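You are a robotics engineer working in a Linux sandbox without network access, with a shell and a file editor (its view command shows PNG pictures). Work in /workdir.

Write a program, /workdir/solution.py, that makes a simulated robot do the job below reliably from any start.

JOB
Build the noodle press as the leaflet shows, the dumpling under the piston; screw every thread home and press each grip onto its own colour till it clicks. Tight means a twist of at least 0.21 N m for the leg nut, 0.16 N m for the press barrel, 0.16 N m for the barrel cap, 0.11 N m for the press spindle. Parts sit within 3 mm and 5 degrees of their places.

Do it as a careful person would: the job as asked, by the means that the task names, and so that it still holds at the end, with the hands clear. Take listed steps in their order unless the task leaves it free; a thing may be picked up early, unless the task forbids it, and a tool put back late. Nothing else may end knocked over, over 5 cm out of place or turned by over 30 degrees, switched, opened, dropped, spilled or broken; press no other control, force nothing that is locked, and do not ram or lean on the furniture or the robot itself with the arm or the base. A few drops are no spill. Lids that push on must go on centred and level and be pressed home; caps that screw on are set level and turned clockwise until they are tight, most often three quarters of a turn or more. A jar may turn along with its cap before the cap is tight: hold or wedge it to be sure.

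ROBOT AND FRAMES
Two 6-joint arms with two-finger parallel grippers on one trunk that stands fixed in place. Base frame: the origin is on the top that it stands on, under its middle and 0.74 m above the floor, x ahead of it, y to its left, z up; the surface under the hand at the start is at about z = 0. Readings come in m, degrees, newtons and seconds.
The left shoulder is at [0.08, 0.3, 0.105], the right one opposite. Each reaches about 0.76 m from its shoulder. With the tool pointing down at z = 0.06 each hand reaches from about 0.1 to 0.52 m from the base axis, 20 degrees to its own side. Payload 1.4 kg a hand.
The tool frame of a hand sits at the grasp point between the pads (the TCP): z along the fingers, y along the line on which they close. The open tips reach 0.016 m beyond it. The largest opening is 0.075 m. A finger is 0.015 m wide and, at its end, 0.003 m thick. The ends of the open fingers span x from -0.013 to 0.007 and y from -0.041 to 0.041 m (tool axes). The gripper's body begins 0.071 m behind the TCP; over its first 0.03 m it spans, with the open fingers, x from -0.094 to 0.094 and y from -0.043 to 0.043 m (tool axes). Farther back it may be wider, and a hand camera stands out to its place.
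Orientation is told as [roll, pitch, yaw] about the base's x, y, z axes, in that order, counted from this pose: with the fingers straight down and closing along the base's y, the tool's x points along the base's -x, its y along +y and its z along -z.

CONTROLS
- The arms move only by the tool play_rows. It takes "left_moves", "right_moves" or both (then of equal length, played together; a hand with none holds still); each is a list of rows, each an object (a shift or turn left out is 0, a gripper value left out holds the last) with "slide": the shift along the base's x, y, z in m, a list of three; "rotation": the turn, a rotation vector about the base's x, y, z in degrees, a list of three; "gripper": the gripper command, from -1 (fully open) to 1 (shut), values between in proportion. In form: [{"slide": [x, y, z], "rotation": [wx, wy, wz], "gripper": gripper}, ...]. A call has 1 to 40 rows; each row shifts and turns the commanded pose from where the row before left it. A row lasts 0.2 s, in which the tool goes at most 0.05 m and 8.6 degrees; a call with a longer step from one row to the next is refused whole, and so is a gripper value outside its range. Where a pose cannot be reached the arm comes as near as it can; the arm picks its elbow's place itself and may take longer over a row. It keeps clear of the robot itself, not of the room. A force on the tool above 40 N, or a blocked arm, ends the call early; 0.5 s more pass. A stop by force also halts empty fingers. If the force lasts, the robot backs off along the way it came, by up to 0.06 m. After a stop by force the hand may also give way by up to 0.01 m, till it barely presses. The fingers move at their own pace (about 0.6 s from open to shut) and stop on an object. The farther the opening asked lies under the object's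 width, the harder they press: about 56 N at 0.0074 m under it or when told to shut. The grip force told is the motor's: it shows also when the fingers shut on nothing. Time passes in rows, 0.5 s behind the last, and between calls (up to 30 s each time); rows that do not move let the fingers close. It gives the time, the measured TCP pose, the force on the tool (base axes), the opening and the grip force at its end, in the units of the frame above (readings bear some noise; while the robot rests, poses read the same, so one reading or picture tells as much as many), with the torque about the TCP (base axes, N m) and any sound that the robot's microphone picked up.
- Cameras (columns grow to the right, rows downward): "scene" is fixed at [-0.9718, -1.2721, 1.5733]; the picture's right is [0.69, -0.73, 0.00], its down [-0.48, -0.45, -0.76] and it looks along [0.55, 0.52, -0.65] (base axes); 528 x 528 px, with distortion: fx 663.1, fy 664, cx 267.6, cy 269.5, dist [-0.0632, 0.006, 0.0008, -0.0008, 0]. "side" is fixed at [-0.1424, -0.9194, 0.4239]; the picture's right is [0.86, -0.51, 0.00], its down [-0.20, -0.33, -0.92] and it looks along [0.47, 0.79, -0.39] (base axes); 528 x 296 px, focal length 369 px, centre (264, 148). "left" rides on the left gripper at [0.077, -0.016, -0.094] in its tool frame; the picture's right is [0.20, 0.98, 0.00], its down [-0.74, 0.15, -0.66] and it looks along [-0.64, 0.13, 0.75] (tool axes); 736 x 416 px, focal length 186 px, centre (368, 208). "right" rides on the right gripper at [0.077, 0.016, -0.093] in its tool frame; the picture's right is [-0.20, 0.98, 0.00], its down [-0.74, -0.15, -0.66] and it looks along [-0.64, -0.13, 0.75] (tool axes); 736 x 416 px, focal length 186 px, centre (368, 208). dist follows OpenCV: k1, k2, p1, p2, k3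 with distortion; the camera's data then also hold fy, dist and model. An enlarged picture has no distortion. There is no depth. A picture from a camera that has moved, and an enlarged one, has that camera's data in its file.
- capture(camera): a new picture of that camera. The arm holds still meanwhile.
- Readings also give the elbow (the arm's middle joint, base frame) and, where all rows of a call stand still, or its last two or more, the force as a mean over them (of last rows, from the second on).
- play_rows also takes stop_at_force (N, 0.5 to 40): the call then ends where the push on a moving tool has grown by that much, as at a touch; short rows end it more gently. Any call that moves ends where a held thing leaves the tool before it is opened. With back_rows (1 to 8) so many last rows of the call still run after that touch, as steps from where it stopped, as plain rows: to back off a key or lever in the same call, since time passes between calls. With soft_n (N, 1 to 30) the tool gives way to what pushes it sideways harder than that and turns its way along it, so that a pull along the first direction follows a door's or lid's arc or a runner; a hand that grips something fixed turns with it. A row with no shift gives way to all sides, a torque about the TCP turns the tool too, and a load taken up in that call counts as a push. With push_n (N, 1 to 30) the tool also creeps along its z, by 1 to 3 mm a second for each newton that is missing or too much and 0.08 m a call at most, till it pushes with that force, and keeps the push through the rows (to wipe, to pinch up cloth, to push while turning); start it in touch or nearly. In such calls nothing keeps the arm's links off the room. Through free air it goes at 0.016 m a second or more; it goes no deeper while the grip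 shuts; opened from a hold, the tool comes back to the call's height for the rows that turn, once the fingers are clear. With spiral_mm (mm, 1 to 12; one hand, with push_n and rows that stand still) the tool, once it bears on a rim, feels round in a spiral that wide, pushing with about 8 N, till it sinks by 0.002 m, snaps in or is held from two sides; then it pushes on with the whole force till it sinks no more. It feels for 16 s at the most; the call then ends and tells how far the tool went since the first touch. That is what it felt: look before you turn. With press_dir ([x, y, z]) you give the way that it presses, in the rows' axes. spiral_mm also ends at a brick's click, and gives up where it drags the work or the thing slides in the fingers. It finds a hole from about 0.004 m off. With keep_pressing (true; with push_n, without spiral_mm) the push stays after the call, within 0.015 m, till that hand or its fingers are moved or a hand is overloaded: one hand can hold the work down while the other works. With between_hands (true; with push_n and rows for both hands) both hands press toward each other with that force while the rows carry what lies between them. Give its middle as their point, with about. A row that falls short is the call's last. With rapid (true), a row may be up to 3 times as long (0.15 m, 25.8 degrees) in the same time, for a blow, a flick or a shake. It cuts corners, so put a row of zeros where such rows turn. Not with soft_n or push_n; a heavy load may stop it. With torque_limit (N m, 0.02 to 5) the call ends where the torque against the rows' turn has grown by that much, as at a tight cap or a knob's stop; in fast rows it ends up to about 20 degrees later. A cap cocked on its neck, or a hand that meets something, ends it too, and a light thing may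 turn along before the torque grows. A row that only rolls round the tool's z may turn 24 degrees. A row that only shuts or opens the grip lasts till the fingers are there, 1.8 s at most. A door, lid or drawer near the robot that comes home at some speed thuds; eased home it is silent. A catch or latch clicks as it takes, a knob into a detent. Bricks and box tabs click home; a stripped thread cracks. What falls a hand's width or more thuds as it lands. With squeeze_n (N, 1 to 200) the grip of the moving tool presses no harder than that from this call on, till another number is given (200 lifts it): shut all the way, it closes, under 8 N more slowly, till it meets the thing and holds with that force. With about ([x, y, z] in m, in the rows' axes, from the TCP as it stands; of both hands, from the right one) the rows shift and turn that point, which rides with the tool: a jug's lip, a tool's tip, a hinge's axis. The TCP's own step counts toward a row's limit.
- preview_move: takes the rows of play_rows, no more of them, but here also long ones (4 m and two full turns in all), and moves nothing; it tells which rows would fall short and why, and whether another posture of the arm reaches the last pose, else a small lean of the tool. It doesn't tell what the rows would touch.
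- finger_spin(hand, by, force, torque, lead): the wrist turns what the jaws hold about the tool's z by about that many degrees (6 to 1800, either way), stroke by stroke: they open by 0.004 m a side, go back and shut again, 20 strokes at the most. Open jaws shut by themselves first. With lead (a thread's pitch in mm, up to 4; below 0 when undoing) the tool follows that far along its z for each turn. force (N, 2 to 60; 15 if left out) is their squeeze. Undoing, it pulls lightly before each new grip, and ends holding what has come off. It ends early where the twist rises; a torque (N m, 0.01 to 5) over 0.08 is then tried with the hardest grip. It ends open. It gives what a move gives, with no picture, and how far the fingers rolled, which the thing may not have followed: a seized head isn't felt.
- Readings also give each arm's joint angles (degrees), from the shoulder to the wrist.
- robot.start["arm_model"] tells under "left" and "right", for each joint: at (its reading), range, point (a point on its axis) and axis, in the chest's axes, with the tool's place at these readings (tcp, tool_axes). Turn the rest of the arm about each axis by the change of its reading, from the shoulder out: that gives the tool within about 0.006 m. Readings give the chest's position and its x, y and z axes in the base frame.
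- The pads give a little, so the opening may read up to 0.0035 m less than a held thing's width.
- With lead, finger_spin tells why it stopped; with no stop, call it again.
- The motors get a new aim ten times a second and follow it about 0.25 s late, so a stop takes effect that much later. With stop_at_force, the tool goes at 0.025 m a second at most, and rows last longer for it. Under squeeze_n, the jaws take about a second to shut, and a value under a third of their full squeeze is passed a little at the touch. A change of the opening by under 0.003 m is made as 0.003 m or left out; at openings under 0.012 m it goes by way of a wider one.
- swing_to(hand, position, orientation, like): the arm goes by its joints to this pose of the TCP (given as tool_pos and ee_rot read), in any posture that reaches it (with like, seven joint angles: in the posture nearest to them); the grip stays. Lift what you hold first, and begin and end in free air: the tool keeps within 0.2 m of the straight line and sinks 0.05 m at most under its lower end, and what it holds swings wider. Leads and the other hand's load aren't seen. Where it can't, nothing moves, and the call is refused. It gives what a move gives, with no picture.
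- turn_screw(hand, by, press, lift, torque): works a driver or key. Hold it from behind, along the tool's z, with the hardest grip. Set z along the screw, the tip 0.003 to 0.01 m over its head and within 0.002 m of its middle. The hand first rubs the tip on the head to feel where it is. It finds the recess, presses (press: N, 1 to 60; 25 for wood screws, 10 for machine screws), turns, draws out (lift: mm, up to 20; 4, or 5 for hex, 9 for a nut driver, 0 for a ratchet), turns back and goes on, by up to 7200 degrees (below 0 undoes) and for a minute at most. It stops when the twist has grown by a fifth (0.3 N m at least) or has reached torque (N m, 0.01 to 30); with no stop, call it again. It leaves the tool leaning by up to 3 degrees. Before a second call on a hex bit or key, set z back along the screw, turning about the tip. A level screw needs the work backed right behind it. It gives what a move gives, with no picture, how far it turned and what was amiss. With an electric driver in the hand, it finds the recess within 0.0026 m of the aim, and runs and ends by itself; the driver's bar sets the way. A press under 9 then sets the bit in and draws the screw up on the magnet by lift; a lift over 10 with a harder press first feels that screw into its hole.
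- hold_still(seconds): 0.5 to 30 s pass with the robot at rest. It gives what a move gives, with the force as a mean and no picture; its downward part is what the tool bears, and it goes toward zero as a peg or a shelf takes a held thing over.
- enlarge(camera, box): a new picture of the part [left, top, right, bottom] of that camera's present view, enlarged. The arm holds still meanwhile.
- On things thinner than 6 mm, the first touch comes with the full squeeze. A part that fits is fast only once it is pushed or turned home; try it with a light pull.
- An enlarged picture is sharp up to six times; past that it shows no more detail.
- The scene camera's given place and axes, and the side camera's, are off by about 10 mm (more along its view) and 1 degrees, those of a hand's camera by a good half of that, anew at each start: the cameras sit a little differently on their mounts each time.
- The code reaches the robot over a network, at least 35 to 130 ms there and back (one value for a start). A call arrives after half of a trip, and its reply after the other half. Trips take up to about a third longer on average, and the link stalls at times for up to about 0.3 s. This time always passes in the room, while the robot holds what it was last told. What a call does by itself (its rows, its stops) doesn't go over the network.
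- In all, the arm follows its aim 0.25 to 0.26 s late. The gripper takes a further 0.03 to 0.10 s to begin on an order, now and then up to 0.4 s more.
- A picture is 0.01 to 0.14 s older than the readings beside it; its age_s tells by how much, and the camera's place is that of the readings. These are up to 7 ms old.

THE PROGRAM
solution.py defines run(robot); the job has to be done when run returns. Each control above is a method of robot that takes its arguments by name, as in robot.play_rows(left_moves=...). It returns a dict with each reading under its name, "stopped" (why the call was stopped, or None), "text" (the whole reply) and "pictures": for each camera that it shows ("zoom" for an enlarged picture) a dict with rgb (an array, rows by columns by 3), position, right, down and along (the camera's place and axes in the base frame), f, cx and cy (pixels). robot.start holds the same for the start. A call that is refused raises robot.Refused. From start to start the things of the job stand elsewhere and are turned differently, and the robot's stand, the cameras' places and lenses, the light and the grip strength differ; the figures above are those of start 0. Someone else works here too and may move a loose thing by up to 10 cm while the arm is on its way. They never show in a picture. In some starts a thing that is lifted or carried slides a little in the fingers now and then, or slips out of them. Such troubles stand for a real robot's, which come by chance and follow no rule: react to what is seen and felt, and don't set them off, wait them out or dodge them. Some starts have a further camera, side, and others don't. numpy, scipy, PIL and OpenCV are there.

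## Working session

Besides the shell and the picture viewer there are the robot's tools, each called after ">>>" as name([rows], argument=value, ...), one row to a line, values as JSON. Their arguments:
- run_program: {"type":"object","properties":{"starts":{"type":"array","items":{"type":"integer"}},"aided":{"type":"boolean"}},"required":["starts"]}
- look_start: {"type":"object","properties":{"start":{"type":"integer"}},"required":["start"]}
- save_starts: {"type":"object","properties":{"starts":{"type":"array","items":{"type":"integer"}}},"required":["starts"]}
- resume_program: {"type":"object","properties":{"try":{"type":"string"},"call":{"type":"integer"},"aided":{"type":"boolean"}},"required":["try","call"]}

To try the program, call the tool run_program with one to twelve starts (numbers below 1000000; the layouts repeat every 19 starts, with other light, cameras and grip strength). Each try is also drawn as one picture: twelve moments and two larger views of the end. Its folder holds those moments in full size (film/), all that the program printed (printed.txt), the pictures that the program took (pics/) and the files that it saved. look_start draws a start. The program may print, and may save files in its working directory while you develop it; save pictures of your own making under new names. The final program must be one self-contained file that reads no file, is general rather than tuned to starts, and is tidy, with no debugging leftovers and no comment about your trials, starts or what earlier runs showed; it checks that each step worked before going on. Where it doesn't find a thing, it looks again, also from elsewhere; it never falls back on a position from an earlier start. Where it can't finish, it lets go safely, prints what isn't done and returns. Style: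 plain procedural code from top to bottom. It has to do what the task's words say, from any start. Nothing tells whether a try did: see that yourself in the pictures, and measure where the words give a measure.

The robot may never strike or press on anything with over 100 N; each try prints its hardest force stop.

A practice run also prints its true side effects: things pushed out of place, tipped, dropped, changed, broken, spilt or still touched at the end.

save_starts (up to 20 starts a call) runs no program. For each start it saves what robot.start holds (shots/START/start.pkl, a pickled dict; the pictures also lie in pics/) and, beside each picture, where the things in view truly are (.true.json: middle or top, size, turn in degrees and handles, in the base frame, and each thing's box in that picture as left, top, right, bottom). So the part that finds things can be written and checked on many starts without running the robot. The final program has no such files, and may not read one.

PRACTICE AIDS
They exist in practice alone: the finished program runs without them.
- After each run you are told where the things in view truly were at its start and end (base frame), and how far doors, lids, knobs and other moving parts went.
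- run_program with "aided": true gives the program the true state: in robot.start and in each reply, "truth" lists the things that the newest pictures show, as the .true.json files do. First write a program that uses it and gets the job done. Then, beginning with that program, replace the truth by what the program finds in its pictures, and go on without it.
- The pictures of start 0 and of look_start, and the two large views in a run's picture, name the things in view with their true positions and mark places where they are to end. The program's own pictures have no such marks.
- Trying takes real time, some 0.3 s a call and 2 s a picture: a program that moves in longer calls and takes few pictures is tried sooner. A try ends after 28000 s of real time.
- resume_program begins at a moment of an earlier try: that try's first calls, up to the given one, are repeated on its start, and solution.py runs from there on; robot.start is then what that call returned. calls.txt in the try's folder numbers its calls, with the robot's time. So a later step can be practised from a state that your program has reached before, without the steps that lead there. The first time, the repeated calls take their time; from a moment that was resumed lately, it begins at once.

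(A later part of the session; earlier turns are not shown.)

```bash
cd /workdir && cat src/p8_fitting.py src/p9_screwing.py src/p3_belief.py
```

```text
# ---------------------------------------------------------------- putting parts in

ENTRIES = {
    # heights over the seat in mm at which the part meets its mouth and at which the hand has taken it far enough,
    # the radius of the fit (below 0 if the part has the hole), and the tilt in degrees with which it is worked in
    "dish": (3.5, 0, 40, 0),
    "leg": (22, 0, 9.9, 15),
    "plate": (25.6, 0, -4.75, 0),
    "nut": (15.6, 7, -4, 12),
    "die": (7, 0, 27, 6),
    "barrel": (7, 5.6, -31, 6),
    "dumpling": (75, 54, 21, 0),
    "piston": (39, 2, 24, 7),
    "cap": (10, 8, -28, 6),
    "spindle": (21, 18, 6, 0),
    "red grip": (17.7, 4, -3.8, 12),
    "green grip": (17.7, 4, -3.8, 12),
}


def move_part(side, name, frames, pace=0.5, touch=False):
    """Takes the held part through these poses."""
    return play(side, joints_for(side, tool_for(name, frames)), pace, touch=touch)


def tipped(name, mouth, azimuth, shift, height, share=1.0):
    """The part over its mouth, tipped toward the azimuth, its lowest point that far past the wall and that high."""
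    radius, tilt = ENTRIES[kind_of(name)][2:]
    toe = pose([abs(radius) * MM, 0, 0])
    return (mouth @ spin(2, azimuth) @ pose([np.sign(radius) * shift, 0, height]) @ toe @ spin(1, share * tilt * DEG)
            @ inverse(toe) @ spin(2, -azimuth))


def tip_in(side, name, mouth, azimuth):
    """Dips one edge of the part past the rim, slides it against the wall and stands the part up."""
    radius, tilt = ENTRIES[kind_of(name)][2:]
    aside, dip = min(3.5, 0.5 * abs(radius)) * MM, min(2.2, abs(radius) * tilt * DEG) * MM
    for height in (7 * MM, 2.5 * MM, -dip):
        move_part(side, name, tipped(name, mouth, azimuth, -aside, height))
    move_part(side, name, tipped(name, mouth, azimuth, 5 * MM, -dip), 0.08, touch=True)
    upright = [tipped(name, mouth, azimuth, 4.5 * MM, -dip - (1 - share) * 2 * MM, share) for share in (0.5, 0)]
    move_part(side, name, np.array([*upright, mouth @ raised(-5 * MM)]), 0.3, touch=True)


def tipping_ways(side, name, mouth):
    """The azimuths toward which the part can be tipped, the easiest first; a grip must not push the spindle loose."""
    azimuths = np.arange(45, 405, 90 if kind_of(name) == "leg" else 30) * DEG
    if "grip" in name:
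        pushes = -(mouth @ spin(2, azimuths))[:, :3, 0]
        azimuths = azimuths[np.cross((mouth - where("spindle"))[:3, 3], pushes)[:, 2] < 0.012]
    tools = tool_for(name, np.array([[tipped(name, mouth, one, shift, -2 * MM) for one in azimuths] for shift in (-4 * MM, 6 * MM)]))
    costs = path_cost(side, tools)
    room = clearance(side, joints_for(side, tools[0]), arms[side]["gap"])
    return [azimuths[index] for index in np.argsort(costs) if costs[index] < np.inf and room[index] > -0.5 * MM]


def work_down(side, name, frame):
    """Lowers a part that has entered, and rocks a leg or the plate where it jams on the way."""
    lower(side, name, frame)
    for _ in range(3 * (kind_of(name) in ("leg", "plate"))):
        jammed = 2 * MM < miss_of(name, frame)[2] < (ENTRIES[kind_of(name)][0] - 4) * MM
        if not jammed or height_over_table(where(side), CAMERA_BALLS) < 4 * MM:
            return
        angles = np.linspace(0, 4 * np.pi, 25)[1:]
        sway = np.c_[np.cos(angles), np.sin(angles), -angles / 8, np.sin(angles), np.cos(angles), np.sin(angles / 2)]
        move_part(side, name, where(name) @ nudge(sway * spread(2, 2, 1.5, 1)), 0.25, touch=True)
        lower(side, name, frame)


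def slack_of(name):
    """How far off its seat's axis a part may seem to be when it has gone in."""
    return {"dish": 3.5, "dumpling": 4, "piston": 2}.get(name, 1.4) * MM


def aim_at(side, name, mouth, attempt, felt):
    """Where to try the mouth this time; pictures err most along the line of sight, which the rim's felt height shows."""
    sight = mouth[:3, 3] - where(side + " camera")[:3, 3]
    sight /= length(sight)
    unsure = min(attempt, 4) / 4
    deeper = felt * sight[2] / max(sight[2] ** 2, 0.25) * chance.uniform(1 - unsure, 1)
    deeper += chance.normal() * unsure * 0.6 * MM / max(abs(sight[2]), 0.28)
    aside = chance.normal(size=6) * unsure * spread(0.5, 0, 0, min(1.5, 0.04 / parts[name]["girth"]))
    return pose(deeper * sight) @ mouth @ nudge(aside)


def push_in(side, name, mouth):
    """Centres the part over the mouth and lowers it straight; a level hand, as on a grip, gives way the most."""
    move_part(side, name, mouth @ raised(5 * MM))
    settle(side, tool_for(name, mouth @ raised(2 * MM)), 0.7 * MM)
    move_part(side, name, mouth @ raised((-8 if "grip" in name else -4.5) * MM), 0.05, touch=True)
    if name == "spindle":
        move_part(side, name, mouth @ raised(-4 * MM) @ spin(2, -np.array([5, 10, 15, 20]) * DEG), 0.5, touch=True)


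def enter(side, name, holder, seat):
    """Works the held part into the mouth over its seat, as far as the hand can take it; tells whether it went in."""
    height, enough, _, tilt = ENTRIES[kind_of(name)]
    shallow = height - enough < 3.2
    by_turns = shallow or "grip" in name
    felt = 0.0
    for attempt in range(8):
        mouth = aim_at(side, name, where(holder) @ seat @ raised(height * MM), attempt, felt)
        if strain(side, tool_for(name, mouth @ raised(-5 * MM))) == np.inf:
            break
        ways = tipping_ways(side, name, mouth) if tilt and not (by_turns and attempt % 2 == 0) else []
        if ways:
            tip_in(side, name, mouth, ways[attempt // (1 + by_turns) % min(len(ways), 4)])
        else:
            push_in(side, name, mouth)
        doubt("base", spread(0.4, 0, 0, 0.2))
        for needed in (2.5 * MM, 0.8 * MM):
            if miss_of(name, mouth)[2] < -needed and not shallow:
                work_down(side, name, where(holder) @ seat @ raised(enough * MM))
                if miss_of(name, mouth)[2] < -6.5 * MM and length(miss_of(name, mouth)[:2]) < 5 * MM:
                    return True
            look_at_fit(side, name, holder, seat)
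            mouth = where(holder) @ seat @ raised(height * MM)
            miss = miss_of(name, mouth)
            centred = length(miss[:2]) < slack_of(name) * (1 + attempt / 6)
            if centred and name != "spindle" and miss[2] < (0 if shallow else -min(6, 0.6 * (height - enough))) * MM:
                return True
            if shallow or not centred or miss[2] > -0.8 * MM:
                break
        if shallow and length(miss[:2]) < 4 * MM and holds_fast(side):
            return True
        felt = np.clip(miss[2] + 0.4 * MM, -2 * MM, 2 * MM)
        slide_to(side, raised(8 * MM - miss_of(name, mouth)[2]) @ where(side), 0.2)
        look_at_fit(side, name, holder, seat)
    slide_to(side, raised(0.025) @ where(side), 0.2)
    return False


def look_at_fit(side, name, holder, seat):
    around = np.vstack([corners_of(name), apply(where(holder) @ seat, parts[name]["corners"])])
    matches = inspect(side, holder, name, around=around)
    if rig["base astray"] and matches[0] < SEEN:
        lose("base")
        raise Trouble("the base is no longer where it was")
    check_held(side, name, matches[1])


# ---------------------------------------------------------------- screwing

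THREADS = {  # the pitch in mm, and the grasps for turning
    "nut": (1.25, [((0, 0), (12,), 27, (0,), 0, 0)]),
    "barrel": (2, [((0, 0), (36,), 55, (0,), 0, 0)]),
    "cap": (2, [((0, 0), (3,), 62, (0,), 0, 0)]),
    "spindle": (4, [((x, 0), (55.5,), 16.5, (0, 180), tilt, abs(tilt) / 45 + abs(x) / 40)
                    for x in (0, -17, 17) for tilt in (-42, -32, -22, -12, 0, 12, 22, 32, 42)]),
}
TIGHT = 0.5  # N m: more than any of the threads needs, by more than the joints' friction adds to the reading
STROKE_STEP = 5 * DEG
NIP = 3 * DEG


def pitch_of(name):
    """How far the part sinks as it is turned by one radian."""
    return THREADS[kind_of(name)][0] * MM / (2 * np.pi)


def sweeps_of(free):
    """How far clockwise a stroke can go from each step of a full turn, given at which steps the hand is free."""
    sweeps, count = np.zeros(free.shape), free.shape[-1]
    for index in range(2 * count - 1, -1, -1):
        sweeps[..., index % count] = free[..., index % count] * (sweeps[..., (index + 1) % count] + STROKE_STEP)
    return sweeps - STROKE_STEP


def joints_round(side, name, grasps):
    return joints_for(side, where(name) @ spin(2, -np.arange(0, 2 * np.pi, STROKE_STEP)) @ grasps[..., None, :, :])


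def free_sweeps(side, name, grasp, gap):
    joints = joints_round(side, name, grasp)
    return sweeps_of((joint_room(joints) > 4 * DEG) & (clearance(side, joints, gap, skip=[name, OTHER[side]]) > 0))


def plan_stroke(side, name):
    """The grasp, in the part's frame, from which the hand can turn the part farthest."""
    grasps, widths, dislikes = grasps_of(THREADS[kind_of(name)][1])
    starts = slice(1 if parts[name]["repeats"] else None)
    if name == "spindle":
        balls = moved_balls(grasps, np.vstack([hand_balls(widths[0] + more) for more in (5 * MM, OPENING)]))
        rooms = distance_to(parts[name], balls[..., :3].reshape(-1, 3)).reshape(len(grasps), -1) - balls[..., 3]
        dislikes = dislikes + 9 * (rooms.min(axis=1) < 0.4 * MM)
    bounds = sweeps_of(joint_room(joints_round(side, name, grasps)) > 4 * DEG)[:, starts].max(axis=1) - 0.3 * dislikes
    best = {"worth": -np.inf}
    for number in np.argsort(-bounds)[:12]:
        if bounds[number] > best["worth"]:
            sweeps = free_sweeps(side, name, grasps[number], open_gap(widths[number]))[starts]
            plan = {"grasp": spin(2, -sweeps.argmax() * STROKE_STEP) @ grasps[number], "width": widths[number],
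                    "sweep": sweeps.max(), "worth": sweeps.max() - 0.3 * dislikes[number]}
            best = max(best, plan, key=lambda one: one["worth"])
    return best


def wind(side, name, angle, pace, lead=0.0, **options):
    """Turns the part on clockwise, the motors being ahead by the lead; tells how far it went and what stopped it."""
    frame, tool, joints = where(name), where(side), arms[side]["joints"]
    angles = lead + np.linspace(0, angle, 3 + int(abs(angle) / STROKE_STEP))[1:]
    tools = frame @ raised(-angles * pitch_of(name)) @ spin(2, -angles) @ inverse(frame) @ tool
    stopped = play(side, joints_for(side, tools), pace, touch=True, **options)
    if arms[side]["gap"] < 10 * MM:
        lose(name)
        raise Trouble("the fingers did not close on it")
    rough = (joints - arms[side]["joints"])[[0, 5]].sum()
    done = rough - heading(spin(2, rough) @ where(side) @ inverse(tool))
    if belief["parent"][name] != side:
        belief["value"][name] = belief["value"][name] @ raised(-done * pitch_of(name)) @ spin(2, -done)
        doubt(name, spread(0.05, 0.3, 0.1, 4))
    return done, stopped


def swing_back(side, name, plan):
    """Opens the hand and takes it to the stroke's start: round the part if that way is free."""
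    here, gap, start = inverse(where(name)) @ where(side), open_gap(plan["width"]), where(name) @ plan["grasp"]
    angle = heading(plan["grasp"] @ inverse(here)) % (2 * np.pi)
    angle -= 2 * np.pi * (angle > 300 * DEG)
    shares = np.linspace(0, 1, 3 + int(abs(angle) / STROKE_STEP))[1:]
    joints = joints_for(side, where(name) @ spin(2, shares * angle) @ between(here, spin(2, -angle) @ plan["grasp"], shares))
    smooth = np.abs(np.diff(joints, axis=0)).max() < 25 * DEG
    if smooth and length(apply(here, PAD) - apply(plan["grasp"], PAD)) < 0.03 and clearance(side, joints, gap)[len(joints) // 8:].min() > -0.5 * MM:
        tilting = abs(lean(here) - lean(plan["grasp"])) > 10 * DEG
        stopped = play(side, joints, 0.8 if tilting else 2.4, gap=gap, squeeze_n=200)
    else:
        set_gap(side, max(gap, arms[side]["gap"]), squeeze_n=200)
        get_clear(side)
        set_gap(side, gap)
        stopped = not come_to(side, start)
    miss = miss_of(side, start)
    if not stopped and (abs(miss[2]) > 1.5 * MM or length(miss[:2]) > 3 * MM):
        settle(side, start, 1.5 * MM)
    if stopped or length(miss_of(side, start)[:3]) > 7 * MM:
        raise Trouble("the hand could not get round it")


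def twist_on(side, name):
    """The torque with which the hand turns the part clockwise about its own axis."""
    return (arms[side]["torque"] + np.cross((where(side) - where(name))[:3, 3], arms[side]["force"]))[2]


def tighten(side, name, sweep, twist=TIGHT):
    """Turns the seated part on in small steps, with the hardest grip; tells whether the twist was reached."""
    set_gap(side, 0, squeeze_n=200)
    lead = 0.0
    for _ in range(min(round(sweep / NIP), 20)):
        done, stopped = wind(side, name, NIP, 0.3, lead)
        lead += NIP - done
        if stopped or twist_on(side, name) > twist:
            return not stopped
    return False


def note_coaxial(name, holder, seat):
    """Takes in that the part is on its seat's axis, at whatever height and turn."""
    here = inverse(where(holder) @ seat) @ where(name)
    constrain(name, holder, seat @ raised(here[2, 3]) @ spin(2, heading(here)), spread(0.3, 100, 0.5, 100))


def height_in_thread(side, name, holder, seat):
    """Looks at the part and tells how far it is above its seat."""
    confirm(side, name)
    miss = miss_of(name, where(holder) @ seat)
    if length(miss[:2]) > 2.5 * MM or lean(inverse(where(holder) @ seat) @ where(name)) > 4 * DEG:
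        raise Trouble("it does not sit in its thread")
    note_coaxial(name, holder, seat)
    return miss[2]


def screw_home(side, name, holder, seat):
    """Turns a part that sits in its thread, stroke by stroke, till it is seated and tight."""
    if plan_stroke(OTHER[side], name)["worth"] > 1.3 * max(plan_stroke(side, name)["worth"], 0) + 15 * DEG:
        withdraw(side)
        side = OTHER[side]
    park(OTHER[side])
    travel_left = ENTRIES[kind_of(name)][1] * MM / pitch_of(name) + 4 * np.pi
    stopped = None
    for stroke in range(60):
        if stroke % 2 == 0 or stopped or name == "spindle":
            height = height_in_thread(side, name, holder, seat)
        plan = plan_stroke(side, name)
        if plan["worth"] < 5 * DEG or travel_left < 0:
            break
        swing_back(side, name, plan)
        if stopped and height < 2.5 * MM:
            if tighten(side, name, plan["sweep"]):
                withdraw(side)
                return
            stopped, travel_left = None, travel_left - np.pi
            continue
        squeeze = np.clip(0.54 / plan["width"], 9, 20)
        gently = name == "spindle" and height < plan["sweep"] * pitch_of(name) + 0.9 * MM
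        done, stopped = wind(side, name, plan["sweep"], 0.6 if gently else 2.4, gap=0, squeeze_n=squeeze, torque_limit=0.13)
        travel_left -= max(done, np.pi / 3)
        if stopped:
            doubt("base", spread(2, 0, 0, 2) * (name == "spindle"))
            set_gap(side, open_gap(plan["width"]), squeeze_n=200)
    raise Trouble("it did not come tight")


# ---------------------------------------------------------------- what is believed

SLOTS = 36
DRIFT = np.array([0.45 * MM] * 3 + [0.1 * DEG] * 3)
FIXED = np.full(6, 1e-6)
belief = {"value": {}, "parent": {}, "slot": {}, "cover": np.zeros((6 * SLOTS, 6 * SLOTS))}
parts = {}
arms = {side: {} for side in SIDES}


def spread(sideways, upward, tilt, yaw):
    """Standard deviations of a pose along and about its own axes, given in mm and degrees."""
    return np.array([sideways * MM, sideways * MM, upward * MM, tilt * DEG, tilt * DEG, yaw * DEG])


def slot(name):
    first = 6 * belief["slot"].setdefault(name, len(belief["slot"]))
    return slice(first, first + 6)


def believe(name, value, deviations, parent=None):
    """Sets a pose, or six numbers, afresh."""
    belief["value"][name], belief["parent"][name] = value, parent
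    cover, own = belief["cover"], slot(name)
    cover[own, :] = cover[:, own] = 0
    cover[own, own] = np.diag(np.square(deviations))


def doubt(name, deviations, at=np.eye(4)):
    """Allows for a part having moved by about so much along and about the axes of a frame that is given in its own."""
    belief["cover"][slot(name), slot(name)] += adjoint(at) @ np.diag(np.square(deviations)) @ adjoint(at).T


def loosen(name, deviations):
    """The same along the axes of what holds the part: in a hand it swings about the pads, on the table about its middle."""
    holder, frame = belief["parent"][name], inverse(belief["value"][name])
    doubt(name, deviations, frame @ pose(PAD) if holder in SIDES else pose(parts[name]["middle"] * (holder is None), frame[:3, :3]))


def turn_round(name):
    """Swaps the two ends of a part, or of the spindle's bar."""
    span = 70.4 * MM if kind_of(name) == "leg" else 2 * parts[name]["middle"][2]
    flip = spin(2, np.pi) if name == "spindle" else raised(span) @ DOWNWARD
    change = np.eye(6 * SLOTS)
    change[slot(name), slot(name)] = adjoint(inverse(flip))
    belief["value"][name], belief["cover"] = belief["value"][name] @ flip, change @ belief["cover"] @ change.T


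def doubt_arm(side):
    """Forgets an arm's calibration, but for its joints' offsets as a first guess."""
    unknown = {
        "root": (pose(ROOT[side]), spread(8, 6, 0.6, 1)),
        "offsets": (belief["value"].get(side + " offsets", np.zeros(6)) * [0, 0, 0, 1, 1, 0], np.array([1, 1, 1.5, 3, 3, 3]) * DEG),
        "sag": (np.array([0, 0.05, 0.05, 0.4, 0.4, 0]) * DEG, np.array([0, 0.06, 0.08, 0.3, 0.3, 0.3]) * DEG),
        "play": (np.zeros(6), np.array([0.05, 0.1, 0.1, 0.1, 0.1, 0.1]) * DEG),
        "drift": (np.eye(4), DRIFT),
        "camera": (camera_mount(side), spread(4, 4, 0.5, 0.5)),
    }
    for key, (value, deviations) in unknown.items():
        believe(f"{side} {key}", value, deviations, side if key == "camera" else None)


def note_joints(side, joints):
    """The part of the arm's error that no model explains is renewed as the arm moves."""
    arm, own = arms[side], slot(side + " drift")
    step = joints - arm.get("joints", joints)
    kept = np.exp(-length(step) / 0.7)
    belief["value"][side + " drift"] = nudge(kept * twist_of(belief["value"][side + " drift"]))
    belief["cover"][own, :] *= kept
    belief["cover"][:, own] *= kept
    doubt(side + " drift", DRIFT * np.sqrt(1 - kept**2))
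    arm["joints"], arm["slack"] = joints, np.clip(arm.get("slack", 0) + step / (0.15 * DEG), -1, 1)


def error_terms(side, joints):
    torques = gravity_torques(joints)
    loaded = np.where([0, 1, 1, 1, 1, 0], np.tanh(torques / 0.05), arms[side]["slack"])
    return {"offsets": np.ones(6), "sag": torques, "play": loaded}


def joint_errors(side, joints):
    return sum(belief["value"][f"{side} {key}"] * term for key, term in error_terms(side, joints).items())


def true_chain(side, joints):
    """Where the links and the tool truly are when the joints read so."""
    frames = belief["value"][side + " root"] @ chain(joints + joint_errors(side, joints))
    frames[..., 6, :, :] = frames[..., 6, :, :] @ belief["value"][side + " drift"]
    return frames


def joints_for(side, tool, roughly=False):
    """The joint readings at which the tool is truly at these poses; NaN where they are far out of reach."""
    value = belief["value"]
    joints = solve_chain(inverse(value[side + " root"]) @ tool @ inverse(value[side + " drift"]))
    errors = value[side + " offsets"] if roughly else joint_errors(side, joints - value[side + " offsets"])
    swing, elbow = joints[..., :1] * np.sign(ROOT[side][1]) / DEG, joints[..., 2:3] / DEG
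    return np.where((swing < 140) & (elbow > -72) & (elbow < 86), joints - errors, np.nan)


def where(name):
    """The pose of a part, a camera or (by its side) a tool in the world, whose z is 0 on the table."""
    if name is None:
        return np.eye(4)
    if name in SIDES:
        return true_chain(name, arms[name]["joints"])[6]
    return where(belief["parent"][name]) @ belief["value"][name]


def sensitivity(name):
    """How that pose moves in the world with each number of the belief."""
    result = np.zeros((6, 6 * SLOTS))
    if name in SIDES:
        joints = arms[name]["joints"]
        frames = true_chain(name, joints)
        axes = np.array([adjoint(frame)[:, 3 + axis] for frame, axis in zip(frames, JOINT_AXIS)]).T
        for key, term in error_terms(name, joints).items():
            result[:, slot(f"{name} {key}")] = axes * term
        result[:, slot(name + " root")] = adjoint(belief["value"][name + " root"])
        result[:, slot(name + " drift")] = adjoint(frames[6])
    elif name is not None:
        result = sensitivity(belief["parent"][name])
        result[:, slot(name)] = adjoint(where(name))
    return result


def relative_sensitivity(name, reference):
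    return adjoint(inverse(where(name))) @ (sensitivity(name) - sensitivity(reference))


def deviations_of(name, reference=None):
    rows = relative_sensitivity(name, reference)
    return np.sqrt(np.abs(np.diag(rows @ belief["cover"] @ rows.T)))


def absorb(rows, root, found, left_over):
    """Takes in that a pose, whose spread was root @ root.T, is at root @ found with a spread left over."""
    gain = np.linalg.solve(root, rows @ belief["cover"]).T
    belief["cover"] -= gain @ (np.eye(len(found)) - left_over) @ gain.T
    change = gain @ found
    for name, value in belief["value"].items():
        belief["value"][name] = value + change[slot(name)] if value.ndim == 1 else value @ nudge(change[slot(name)])


def constrain(name, reference, wanted, deviations, at=np.eye(4)):
    """Takes in that a part has this pose in the reference's frame, give or take deviations at a frame of the part."""
    rows = adjoint(inverse(at)) @ relative_sensitivity(name, reference)
    root = np.linalg.cholesky(rows @ belief["cover"] @ rows.T + np.diag(np.square(deviations)))
    miss = twist_of(inverse(where(name) @ at) @ where(reference) @ wanted @ at)
    absorb(rows, root, np.linalg.solve(root, miss), np.zeros((6, 6)))


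def attach(name, parent):
    """From now on the part moves with this parent."""
    change = np.eye(6 * SLOTS)
    change[slot(name)] = relative_sensitivity(name, parent)
    belief["value"][name], belief["parent"][name] = inverse(where(parent)) @ where(name), parent
    belief["cover"] = change @ belief["cover"] @ change.T


def kind_of(name):
    return name.rstrip(" 123")


def add_part(name, frame, deviations, parent=None):
    parts[name] = SHAPES[kind_of(name)]
    believe(name, frame, deviations, parent)


def middle_of(name):
    return apply(where(name), parts[name]["middle"])


def arm_balls(side, joints, gap, links=(0, 1, 2, 3)):
    frames = true_chain(side, joints)
    balls = [moved_balls(frames[..., 6, :, :], hand_balls(gap))]
    return np.concatenate(balls + [moved_balls(frames[..., link, :, :], ARM_BALLS[link]) for link in links], axis=-2)
```

```bash
cd /workdir && cat src/p6_finding.py
```

```text
# ---------------------------------------------------------------- looking and finding

LOOSE_PARTS = ("rack", "plate", "dish", "barrel", "cap", "die", "piston", "dumpling",
               "nut 1", "nut 2", "nut 3", "red grip", "green grip")
TIPS = {  # by how many degrees a part is tipped as it usually rests on the table, and as it may after a fall
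    "dish": (0, 180), "leg": (90, 0), "plate": (0, 180), "nut": (0, 90, 180), "die": (0, 90, 180), "barrel": (0, 98, 180),
    "dumpling": (0, 90), "piston": (0, 90, 129), "cap": (0, 180), "spindle": (90, -90),
    "red grip": (90, 0, 180), "green grip": (90, 0, 180)}
FIRST_LOOKS = ((38, 0.24, 0.21, 14, 0), (0, 0.24, 0.21, 14, 0), (60, 0.19, 0.17, 6, 15), (20, 0.33, 0.2, 16, 50))
WIDE = {"f": 186, "centre": np.array([367.5, 207.5]), "size": np.array([736, 416])}
BOTH_WAYS = np.vstack([np.eye(3), -np.eye(3)])
LEAFLET_PLACES = np.stack(np.meshgrid(np.arange(0.42, 0.66, 0.008), np.arange(-0.5, 0.5, 0.008), 0), axis=-1).reshape(-1, 3)


def photograph(side):
    shot = order("capture", camera=side)["pictures"][side]
    if "table" not in arms[side]:
        arms[side]["table"] = table_colour(side, shot)
    return prepare(side, shot)


def close_up(side, points, margin=1.25):
    """An enlarged picture that holds these world points; None where they are out of view."""
    seen = apply(inverse(where(side + " camera")), points)
    pixels = np.clip(pixels_of(WIDE, seen[seen[:, 2] > 0.02]), -40, WIDE["size"] + 40)
    if not inside(WIDE, pixels).any():
        return None
    low, high = pixels.min(axis=0), pixels.max(axis=0)
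    half = WIDE["size"] / 2 * np.clip(margin * ((high - low) / WIDE["size"]).max(), 1 / 6, 0.9)
    centre = np.clip((low + high) / 2, half, WIDE["size"] - half)
    box = [int(value) for value in np.r_[centre - half, centre + half]]
    return prepare(side, order("enlarge", camera=side, box=box)["pictures"]["zoom"])


def corners_of(name):
    return apply(where(name), parts[name]["corners"])


def ground_under(side, f, centre, pixels, height=0.0):
    """Where the rays through these pixels meet a level plane; far away for those that don't."""
    camera = where(side + " camera")
    rays = np.concatenate([(pixels - centre) / f, np.ones(pixels.shape[:-1] + (1,))], axis=-1) @ camera[:3, :3].T
    return camera[:3, 3] + rays * (camera[2, 3] - height) / np.maximum(-rays[..., 2:], 0.05)


def in_work_area(points):
    return (points[..., 0] > -0.1) & (points[..., 0] < 0.8) & (np.abs(points[..., 1]) < 0.88)


def coarse_pixels(rgb):
    rows, columns = np.mgrid[2:rgb.shape[0]:4, 2:rgb.shape[1]:4]
    return np.dstack([columns, rows])


def table_colour(side, shot):
    pixels = coarse_pixels(shot["rgb"]).reshape(-1, 2)
    ground = ground_under(side, shot["f"], np.array([shot["cx"], shot["cy"]]), pixels)
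    colours = hues(shot["rgb"])[pixels[:, 1], pixels[:, 0]]
    colours = colours[(ground[:, 0] > 0.1) & (ground[:, 0] < 0.45) & (np.abs(ground[:, 1]) < 0.45)]
    return np.median(colours[colours[:, 2] > np.percentile(colours[:, 2], 90) - 0.6], axis=0)


def open_view(picture, skip=()):
    """The pixels that show neither the robot nor a known part."""
    side, pixels = picture["side"], coarse_pixels(picture["rgb"])
    ground = ground_under(side, picture["f"], picture["centre"], pixels.reshape(-1, 2), -0.002)
    eye = where(side + " camera")[:3, 3]
    covered = hidden_by_robot(side, eye, ground) | hidden_by_parts(eye, ground, skip)
    covered = cv2.resize(covered.reshape(pixels.shape[:2]).astype(np.uint8), picture["size"], interpolation=cv2.INTER_NEAREST)
    return cv2.dilate(covered, np.ones((5, 5))) == 0


def silhouette(model, frame, picture):
    mask = np.zeros(picture["size"][::-1], np.uint8)
    seen = inverse(where(picture["side"] + " camera")) @ frame
    for hull in model["hulls"]:
        pixels = np.clip(pixels_of(picture, apply(seen, hull)), -4000, 4000)
        cv2.fillConvexPoly(mask, cv2.convexHull((pixels * 4).astype(np.int32)), 1, shift=2)
    return mask


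def on_table(name, turned_so):
    """The pose in which a part that is turned so touches the table, with its middle over the origin."""
    model = SHAPES[kind_of(name)]
    frame = turned_so @ pose(-model["middle"])
    return raised(-apply(frame, model["corners"])[:, 2].min()) @ frame


def resting_poses(name, fallen):
    """The ways in which a part can lie on the table, each with the angle by which it is tipped."""
    repeats, poses = SHAPES[kind_of(name)]["repeats"], []
    for tip in TIPS.get(kind_of(name), (0,))[:None if fallen else 1]:
        period = 360 if tip % 180 else 360 / repeats if repeats else 1
        poses += [(tip, spin(2, yaw * DEG) @ on_table(name, spin(0, tip * DEG))) for yaw in np.arange(0, period, 15)]
    return poses


def match_blob(name, picture, blob, view, fallen):
    """For each way that the part can rest: how well its outline can cover a blob of pixels, and at which pose."""
    model, side = SHAPES[kind_of(name)], picture["side"]
    moments = cv2.moments(blob, True)
    middle = np.array([moments["m10"], moments["m01"]]) / moments["m00"]
    best = {}
    for tip, frame in resting_poses(name, fallen):
        height = apply(frame, model["middle"])[2]
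        ground = ground_under(side, picture["f"], picture["centre"], middle, height)
        frame, overlap = pose(ground - height * UP) @ frame, 0.0
        for _ in range(3):
            drawn = silhouette(model, frame, picture) & view
            own = cv2.moments(drawn, True)
            if not 0.4 < own["m00"] / moments["m00"] < 3:
                break
            shared = cv2.countNonZero(drawn & blob)
            overlap = shared / (own["m00"] + moments["m00"] - shared)
            if overlap > best.get(tip, [0])[0]:
                best[tip] = overlap, frame, tip
            own_middle = np.array([own["m10"], own["m01"]]) / own["m00"]
            frame = pose(ground - ground_under(side, picture["f"], picture["centre"], own_middle, height)) @ frame
    return list(best.values())


def blobs_of(picture, colour, view):
    mask = picture["masks"]["warm" if colour == "red" else colour].astype(np.uint8) & view
    mask = cv2.morphologyEx(cv2.morphologyEx(mask, cv2.MORPH_CLOSE, np.ones((3, 3))), cv2.MORPH_OPEN, np.ones((3, 3)))
    for contour in cv2.findContours(mask, cv2.RETR_EXTERNAL, cv2.CHAIN_APPROX_SIMPLE)[0]:
        ground = ground_under(picture["side"], picture["f"], picture["centre"], contour[:, 0].mean(axis=0), 0.015)
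        near = length(ground - where(picture["side"] + " camera")[:3, 3]) < 0.6
        if cv2.contourArea(contour) > 25 and near and in_work_area(ground) and ("leaflet" in parts or ground[0] < 0.44):
            blob = cv2.drawContours(np.zeros_like(mask), [contour], 0, 1, -1) & view
            if picture["masks"][colour][blob > 0].mean() > 0.4:
                yield blob


def shows_colour(name, frame, picture):
    """Whether a fair share of what the part would cover at this pose has its colour."""
    masks = picture["masks"]
    pale = masks["white"] & ~masks["dark"] if name == "dumpling" else ~(masks["warm"] | masks["green"])
    covered = (masks | {"pale": pale})[parts[name]["colour"]][silhouette(parts[name], frame, picture) > 0]
    return covered.sum() > (0.4 if name == "dumpling" else 0.2) * len(covered)


def try_part(name, frame, picture, unevenness=0):
    """Fits a part that is not yet known, starting at a guessed pose, and leaves the belief as it was."""
    before = belief["cover"].copy()
    add_part(name, frame, FIXED)
    sideways = 3 + 40 * parts[name]["radius"] + deviations_of(name, picture["side"] + " camera")[:3].max() / MM
    uneven = np.maximum(unevenness, (1.5, 5) if name == "dumpling" else (0.05, 0.05))
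    loosen(name, spread(sideways, *uneven, 7))
    result = best_fit(name, picture, 2)
    fitted, eye = frame @ nudge(result["change"]) if result else frame, where(picture["side"] + " camera")[:3, 3]
    hidden = name != "base" and hidden_by_parts(eye, apply(fitted, [parts[name]["middle"]]), [name])[0]
    if hidden or not shows_colour(name, fitted, picture):
        result = None
    result = result and result | {"name": name, "frame": frame, "loosened": belief["cover"]}
    del parts[name]
    belief["cover"] = before
    return result


def adopt(results):
    """Takes in the best of the tried parts if it matches well enough."""
    best = max(filter(None, results), key=lambda result: result["match"], default=None)
    if not best or best["match"] < 0.55 or best["extent"] < 250:
        return False
    add_part(best["name"], best["frame"], FIXED)
    belief["cover"] = best["loosened"]
    absorb(*best["update"])
    return True


def spot_parts(picture, wanted, fallen=False):
    """Looks for these parts by colour and outline, and takes in those that a close-up bears out."""
    side = picture["side"]
    for colour in ("dark", "brown", "red", "brass", "green", "pale"):
        missing = [name for name in wanted if name not in parts and SHAPES[kind_of(name)]["colour"] == colour]
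        view = open_view(picture).astype(np.uint8) if missing else None
        for blob in blobs_of(picture, colour, view) if missing else ():
            names = {kind_of(name): name for name in missing[::-1] if name not in parts}.values()
            guesses = [(name, *rest) for name in names for rest in match_blob(name, picture, blob, view, fallen) if rest[0] > 0.45]
            if not guesses:
                continue
            name, _, frame, _ = max(guesses, key=lambda guess: guess[1])
            zoomed = close_up(side, apply(frame, SHAPES[kind_of(name)]["corners"]), 1.5) or picture
            results = []
            for name, _, frame, tip in guesses:
                middle = pose(apply(frame, SHAPES[kind_of(name)]["middle"]))
                for yaw in (0, np.pi) if tip % 180 or name == "rack" else (0,):
                    results.append(try_part(name, middle @ spin(2, yaw) @ inverse(middle) @ frame, zoomed, 6 * fallen))
            adopt(results)


def vote_for_leaflet(picture):
    """The leaflet stands where a sheet of its size is full of lines and has bare surroundings."""
    across, up = np.meshgrid(np.linspace(-0.235, 0.235, 17), np.linspace(-0.07, 1.07, 11))
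    on_sheet = ((np.abs(across) < 0.21) & (up > 0) & (up < 1)).ravel()
    sheet = np.dstack([np.where(up > 0, 0.157, 0.3) * up, across, 0.266 * np.maximum(up, 0)]).reshape(-1, 3)
    seen = apply(inverse(where(picture["side"] + " camera")), LEAFLET_PLACES[:, None] + sheet)
    pixels = pixels_of(picture, seen)
    spots = spots_of(picture, pixels)
    busy = picture["distances"].min(axis=0)[spots] < 0.011 * picture["f"] / seen[..., 2]
    shown = inside(picture, pixels) & open_view(picture)[spots]
    rig["votes"] = rig.get("votes", 0) + (shown * np.where(on_sheet, busy - 0.5, 0.4 - 1.2 * busy)).sum(axis=1)


def place_leaflet():
    if "leaflet" not in parts and np.max(rig.get("votes", 0)) > 100:
        add_part("leaflet", pose(LEAFLET_PLACES[np.argmax(rig["votes"])]), spread(6, 1, 0.5, 1))


def fill_rack(picture):
    """Finds the legs and the spindle in the rack, whichever way round the rack and the spindle's bar stand."""
    if "rack" not in parts or "spindle" in parts or rig.get("rack filled"):
        return
    zoomed = close_up(picture["side"], np.vstack([corners_of("rack"), corners_of("rack") + 0.08 * UP]), 1.1) or picture
    rack = belief["value"]["rack"]
    guesses = [(way, way @ pose([0, RACK_SLOTS[3] * MM, 6 * MM]) @ bar)
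               for way in rack @ spin(2, np.array([0, np.pi])) for bar in spin(2, np.array([0, np.pi]))]
    scores = [pin_colours(zoomed, spindle) for _, spindle in guesses]
    if max(scores) > 1.0:
        way, spindle = guesses[np.argmax(scores)]
        believe("rack", way, spread(2, 0.05, 0.05, 1))
        add_part("spindle", inverse(way) @ spindle, spread(1, 0.2, 1, 2), "rack")
        for number, y in enumerate(RACK_SLOTS[:3], 1):
            add_part(f"leg {number}", pose([0, y * MM, 6 * MM]), spread(1, 0.2, 0.3, 2), "rack")
        rig["rack filled"] = True
        track_all(zoomed, ["rack"])


def pin_colours(picture, spindle):
    """From 0 to 2: how much red and green shows where a spindle at this pose has its red and its green pin."""
    total = 0.0
    for colour, x in PIN_X.items():
        seen = apply(inverse(where(picture["side"] + " camera")) @ spindle, np.array([(x, 0, z) for z in range(62, 78)]) * MM)
        pixels = pixels_of(picture, seen)
        off = cv2.distanceTransform((~picture["masks"][colour]).astype(np.uint8), cv2.DIST_L2, 3)[spots_of(picture, pixels)]
        total += np.mean(inside(picture, pixels) & (off < 4 * MM * picture["f"] / seen[:, 2]))
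    return total


def note_mat(picture):
    """Keeps the green places on the table in mind, so as to set nothing down on the mat."""
    pixels = coarse_pixels(picture["rgb"])[picture["masks"]["green"][2::4, 2::4] & open_view(picture)[2::4, 2::4]]
    ground = ground_under(picture["side"], picture["f"], picture["centre"], pixels)
    near = length(ground - where(picture["side"] + " camera")[:3, 3]) < 0.55
    rig["mat"] = np.unique(np.vstack([rig["mat"], ground[near].round(2)]), axis=0)


def look_round(side, wanted, fallen=False):
    """One wide picture: corrects the belief and looks for what is missing."""
    picture = photograph(side)
    for name, match in track_all(picture).items():
        if match is not None and belief["parent"][name] is None and name not in ("base", "rack", "leaflet"):
            rig["misses"][name] = rig["misses"].get(name, 0) + 1 if match < 0.3 else 0
            if rig["misses"][name] > 1:
                rig["misses"][name] = 0
                lose(name)
    if "leaflet" not in parts:
        vote_for_leaflet(picture)
        place_leaflet()
    spot_parts(picture, wanted, fallen)
    fill_rack(picture)
    note_mat(picture)
    return picture


def posture(side, swing, reach, height, tilt, roll):
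    """Joint readings for a tool swung inward, reaching out, tilted outward and rolled inward by so much."""
    inward = -DEG if side == "left" else DEG
    tool = pose(ROOT[side] * [1, 1, 0]) @ spin(2, swing * inward) @ pose([reach, 0, height])
    return joints_for(side, tool @ spin(1, -tilt * DEG) @ spin(2, roll * inward) @ DOWNWARD)


def nearest_arm(point):
    return "left" if point[1] > 0 else "right"


def park(side):
    """Swings an arm out of the other's way."""
    home = posture(side, -60, 0.22, 0.24, 22, 0)
    return length(arms[side]["joints"] - home) < 6 * DEG or travel(side, home)


def viewpoints(side, target, distances, elevations=(35, 85)):
    """Joint readings, with room around the arm, at which its camera sees the target clear of its fingers."""
    def some(low, high):
        return chance.uniform(low, high, 5000)

    eyes = pose(target) @ spin(2, some(-np.pi, np.pi)) @ spin(1, (90 - some(*elevations)) * DEG) @ raised(some(*distances))
    cameras = eyes @ DOWNWARD @ spin(2, some(-np.pi, np.pi)) @ spin(0, -some(14, 28) * DEG) @ spin(1, some(-20, 20) * DEG)
    joints = joints_for(side, cameras @ inverse(belief["value"][side + " camera"]))
    joints = joints[joint_room(joints) > 4 * DEG][:300]
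    return joints[room_at(side, joints) > TRAVEL_ROOM + 0.007]


def glimpse_base(side):
    """Takes the base for the dark blob that fits it best, as a rough first guess."""
    picture = photograph(side)
    view = open_view(picture, rig["done"]).astype(np.uint8)
    guesses = [rest[:2] for blob in blobs_of(picture, "dark", view) if blob.sum() > 1500
               for rest in match_blob("base", picture, blob, view, False)]
    overlap, frame = max(guesses, key=lambda guess: guess[0], default=(0, None))
    return frame if overlap > 0.6 else None


def find_base():
    """Looks about until it has the base in a close view, and tells which arm saw it."""
    for view in FIRST_LOOKS:
        for side in SIDES:
            park(OTHER[side])
            rough = glimpse_base(side) if travel(side, posture(side, *view)) else None
            if rough is None:
                continue
            side = nearest_arm(rough[:3, 3])
            park(OTHER[side])
            choices = viewpoints(side, rough[:3, 3], (0.24, 0.32), (50, 85))
            if not len(choices) or not travel(side, choices[np.argmin(length(choices[:, 4:]))]):
                continue
            rough = glimpse_base(side)
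            if rough is not None:
                picture = close_up(side, apply(rough, SHAPES["base"]["corners"]), 1.3)
                rough = pose(rough[:3, 3]) @ spin(2, heading(rig["last seen"].get("base", rough)))
                if adopt([try_part("base", rough @ spin(2, yaw * DEG), picture) for yaw in range(-54, 60, 12)]):
                    return side
    raise Trouble("the base was not found")


def calibrate(side):
    """Learns an arm's errors by looking at the base from postures that differ as much as they can."""
    park(OTHER[side])
    choices = np.vstack([viewpoints(side, middle_of("base"), (0.2, 0.42), (30, 85)) for _ in range(2)])
    choices = choices[(np.abs(choices[:, 4]) < 45 * DEG) & (np.abs(choices[:, 5]) < 95 * DEG)]
    seen = []
    for number in range(8):
        if not len(choices):
            break
        if number:
            apart = length(choices[:, None] - np.array(seen)).min(axis=1)
            index = np.argmin(np.abs(apart - 0.3 * number))
        else:
            index = np.argmin(length(choices - arms[side]["joints"]) if "table" in arms[side] else length(choices[:, 4:]))
        seen.append(choices[index])
        if travel(side, choices[index]):
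            wide = photograph(side)
            zoomed = close_up(side, corners_of("base"), 1.2) or wide
            for picture in (wide, zoomed):
                if number == 0:
                    doubt_arm(side)
                    doubt("base", spread(40, 0, 0, 4) * (not arms[OTHER[side]].get("calibrated")))
                track("base", picture)
            vote_for_leaflet(wide)
    arms[side]["calibrated"] = True


def well_seen(side, joints, cells):
    """Which places on the table the camera sees near, steeply and clear of the fingers at these joint readings."""
    cameras = true_chain(side, joints)[..., 6, :, :] @ belief["value"][side + " camera"]
    seen = apply(inverse(cameras), cells)
    pixels = pixels_of(WIDE, seen)
    clear = inside(WIDE, pixels, 25) & (pixels[..., 1] < 165 + 0.5 * np.maximum(np.abs(pixels[..., 0] - 368) - 110, 0))
    return clear * np.clip((cameras[..., 2:3, 3] / length(seen) - 0.45) / 0.25, 0, 1)


def explore(wanted, centre, reach, views, fallen=False):
    """Looks over the table, first within that reach of the centre, till all the wanted parts are found."""
    cells = np.stack(np.meshgrid(np.arange(-0.04, 0.7, 0.04), np.arange(-0.8, 0.82, 0.04), 0), axis=-1).reshape(-1, 3)
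    worth = 1 / (1 + (length(cells - centre) / reach) ** 6)
    if "leaflet" in parts:
        worth *= distance_to(parts["leaflet"], apply(inverse(where("leaflet")), cells + 0.01 * UP)) > 0
    side = nearest_arm(centre)
    for _ in range(views):
        if all(name in parts for name in wanted):
            return True
        crowd = (length(cells[:, None] - cells) < 0.12) @ worth * chance.uniform(0.7, 1, len(cells))
        target = cells[np.argmax(crowd * worth * np.where((cells[:, 1] > 0) == (side == "left"), 2, 1))]
        if abs(target[1]) > 0.06 or chance.random() < 0.3:
            side = nearest_arm(target)
        park(OTHER[side])
        choices = viewpoints(side, target, (0.2, 0.4), (40 if target[0] < 0.6 else 30, 88))
        if len(choices):
            gains = well_seen(side, choices, cells) @ worth / (1 + 0.3 * length(choices - arms[side]["joints"]))
            if travel(side, choices[np.argmax(gains)]):
                look_round(side, [name for name in wanted if fallen or name in LOOSE_PARTS], fallen)
                eye = where(side + " camera")[:3, 3]
                worth *= 1 - 0.8 * well_seen(side, arms[side]["joints"], cells) * ~hidden_by_parts(eye, cells)
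        worth[length(cells - target) < 0.06] *= 0.5
    return all(name in parts for name in wanted)


def ledges(centre):
    """The places round the centre, on and close beside the known things, where a fallen part may have come to lie."""
    steps = np.arange(-0.16, 0.16, 0.004)
    points = np.stack(np.meshgrid(steps, steps, np.arange(0, 0.12, 0.002)), axis=-1) + centre * [1, 1, 0]
    room = np.full(points.shape[:3], 9.0)
    for name, model in parts.items():
        near = length(points - middle_of(name)) < model["radius"] + 0.03
        room[near] = np.minimum(room[near], distance_to(model, apply(inverse(where(name)), points[near])))
    solid_here = room < 1.3 * MM
    solid_here[..., 0] = room[..., :8].min(axis=-1) < 0.03
    covered = np.any([solid_here[..., above:above - 9] for above in range(1, 9)], axis=0)
    return points[:, :, :-9][solid_here[..., :-9] & ~covered]


def strange_edges(picture):
    """The picture without the edges that the robot and the known parts account for."""
    known = (~open_view(picture, parts)).astype(np.uint8)
    for name in [name for name in parts if parts[name]["edges"]]:
        samples, seen = visible_edges(name, picture)[0], inverse(where(picture["side"] + " camera")) @ where(name)
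        ends = [pixels_of(picture, apply(seen, samples[:, :3] + share * samples[:, 3:])) for share in (-0.5, 0.5)]
        cv2.polylines(known, list(np.stack(ends, axis=1).round().astype(np.int32)), False, 1, 5)
    return picture | {"distances": edge_maps(picture["edges"] & (known == 0), picture["angle"])}


def likely_rests(name, picture, spots):
    """The poses at these spots in which the part would account for most of the picture's strange edges."""
    model, camera, strange = SHAPES[kind_of(name)], where(picture["side"] + " camera"), strange_edges(picture)
    off_colour, guesses = colour_distances(picture, name), []
    for _, rest in resting_poses(name, True):
        seen = inverse(camera) @ pose(spots.mean(axis=0)) @ rest
        samples = outline(model, inverse(seen)[:3, 3])[0]
        samples = samples[~behind_part(model, inverse(seen)[:3, 3], samples[:, :3])]
        samples = samples[::1 + len(samples) // 80]
        _, normals, spacing, scale, _ = project_edges(picture, seen, samples)
        pixels = pixels_of(picture, apply(inverse(camera), apply(rest, samples[:, :3]) + spots[:, None]))
        misses = edge_distances(strange, pixels, normals, off_colour) / scale / (1.2 * MM + 0.02 * model["radius"])
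        scores = 1 / (1 + misses**2) @ spacing / spacing.sum()
        guesses.append((scores.max(), pose(spots[scores.argmax()]) @ rest))
    return sorted(guesses, key=lambda guess: -guess[0])[:4]


def comb(name, centre, views):
    """Looks for a fallen part by its edges alone, on and between the known things; tells whether it was found."""
    spots, side = ledges(centre), nearest_arm(centre)
    tiles = np.unique((spots / 0.08).round(), axis=0, return_inverse=True)[1].ravel()
    tiles = [spots[tiles == number] for number in np.unique(tiles)]
    tiles.sort(key=lambda tile: length(tile.mean(axis=0) - centre))
    park(OTHER[side])
    for view in range(views if tiles else 0):
        choices = viewpoints(side, spots.mean(axis=0), (0.18, 0.3), (35, 60) if view % 2 else (60, 88))
        if not len(choices) or not travel(side, choices[np.argmax(well_seen(side, choices, spots[::40]).sum(axis=1))]):
            continue
        look_round(side, [name], True)
        for tile in tiles:
            if name not in parts and well_seen(side, arms[side]["joints"], tile).mean() > 0.2:
                picture = close_up(side, np.vstack([tile + way * SHAPES[kind_of(name)]["radius"] for way in BOTH_WAYS]), 1)
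                guesses = likely_rests(name, picture, tile)
                adopt([try_part(name, frame, picture, 9) for score, frame in guesses if score > 0.45])
        if name in parts:
            return True
    return False


def wake(robot):
    """Takes the first readings and lifts both hands above everything that stands on the table."""
    rig.update({"robot": robot, "floor": 0.1, "unseen": [], "unrest": 0.0, "done": {}, "mat": np.zeros((0, 3)),
                "misses": {}, "last seen": {}, "last rest": {}, "base astray": False})
    for side in SIDES:
        doubt_arm(side)
    note_reading(robot.start)
    add_part("pole", pose(-ROOT["left"]), FIXED, "left root")
    for number, side in enumerate(SIDES, 1):
        add_part(f"mount {number}", raised(-ROOT[side][2]), FIXED, side + " root")
    for side in SIDES:
        start_afresh(side)
        swing = arms[side]["joints"][0] / DEG * (-1 if side == "left" else 1)
        play(side, joint_line(arms[side]["joints"], posture(side, swing, 0.3, 0.2, 15, 0))[1:])


def take_stock():
    """Calibrates both arms and finds every part."""
    first = nearest_arm(middle_of("base")) if "base" in parts else find_base()
    for side in (first, OTHER[first]):
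        if not arms[side].get("calibrated"):
            calibrate(side)
    place_leaflet()
    explore(LOOSE_PARTS, middle_of("base") + [0.05, 0, 0], 0.45, 30)
    for _ in range(3):
        side = fresh_view(nearest_arm(middle_of("rack")), "rack") if "rack" in parts and "spindle" not in parts else None
        if side:
            look_round(side, LOOSE_PARTS)
    if "spindle" not in parts:
        parts.pop("rack", None)
        raise Trouble("the rack with the legs and the spindle was not found")
    span = np.sort([middle_of(name)[1] for name in parts])[[0, -1]]
    rig["table span"] = np.clip(span, *middle_of("base")[1] + np.array([-0.56, 0.56]))
    rig["floor"] = 0.0
```

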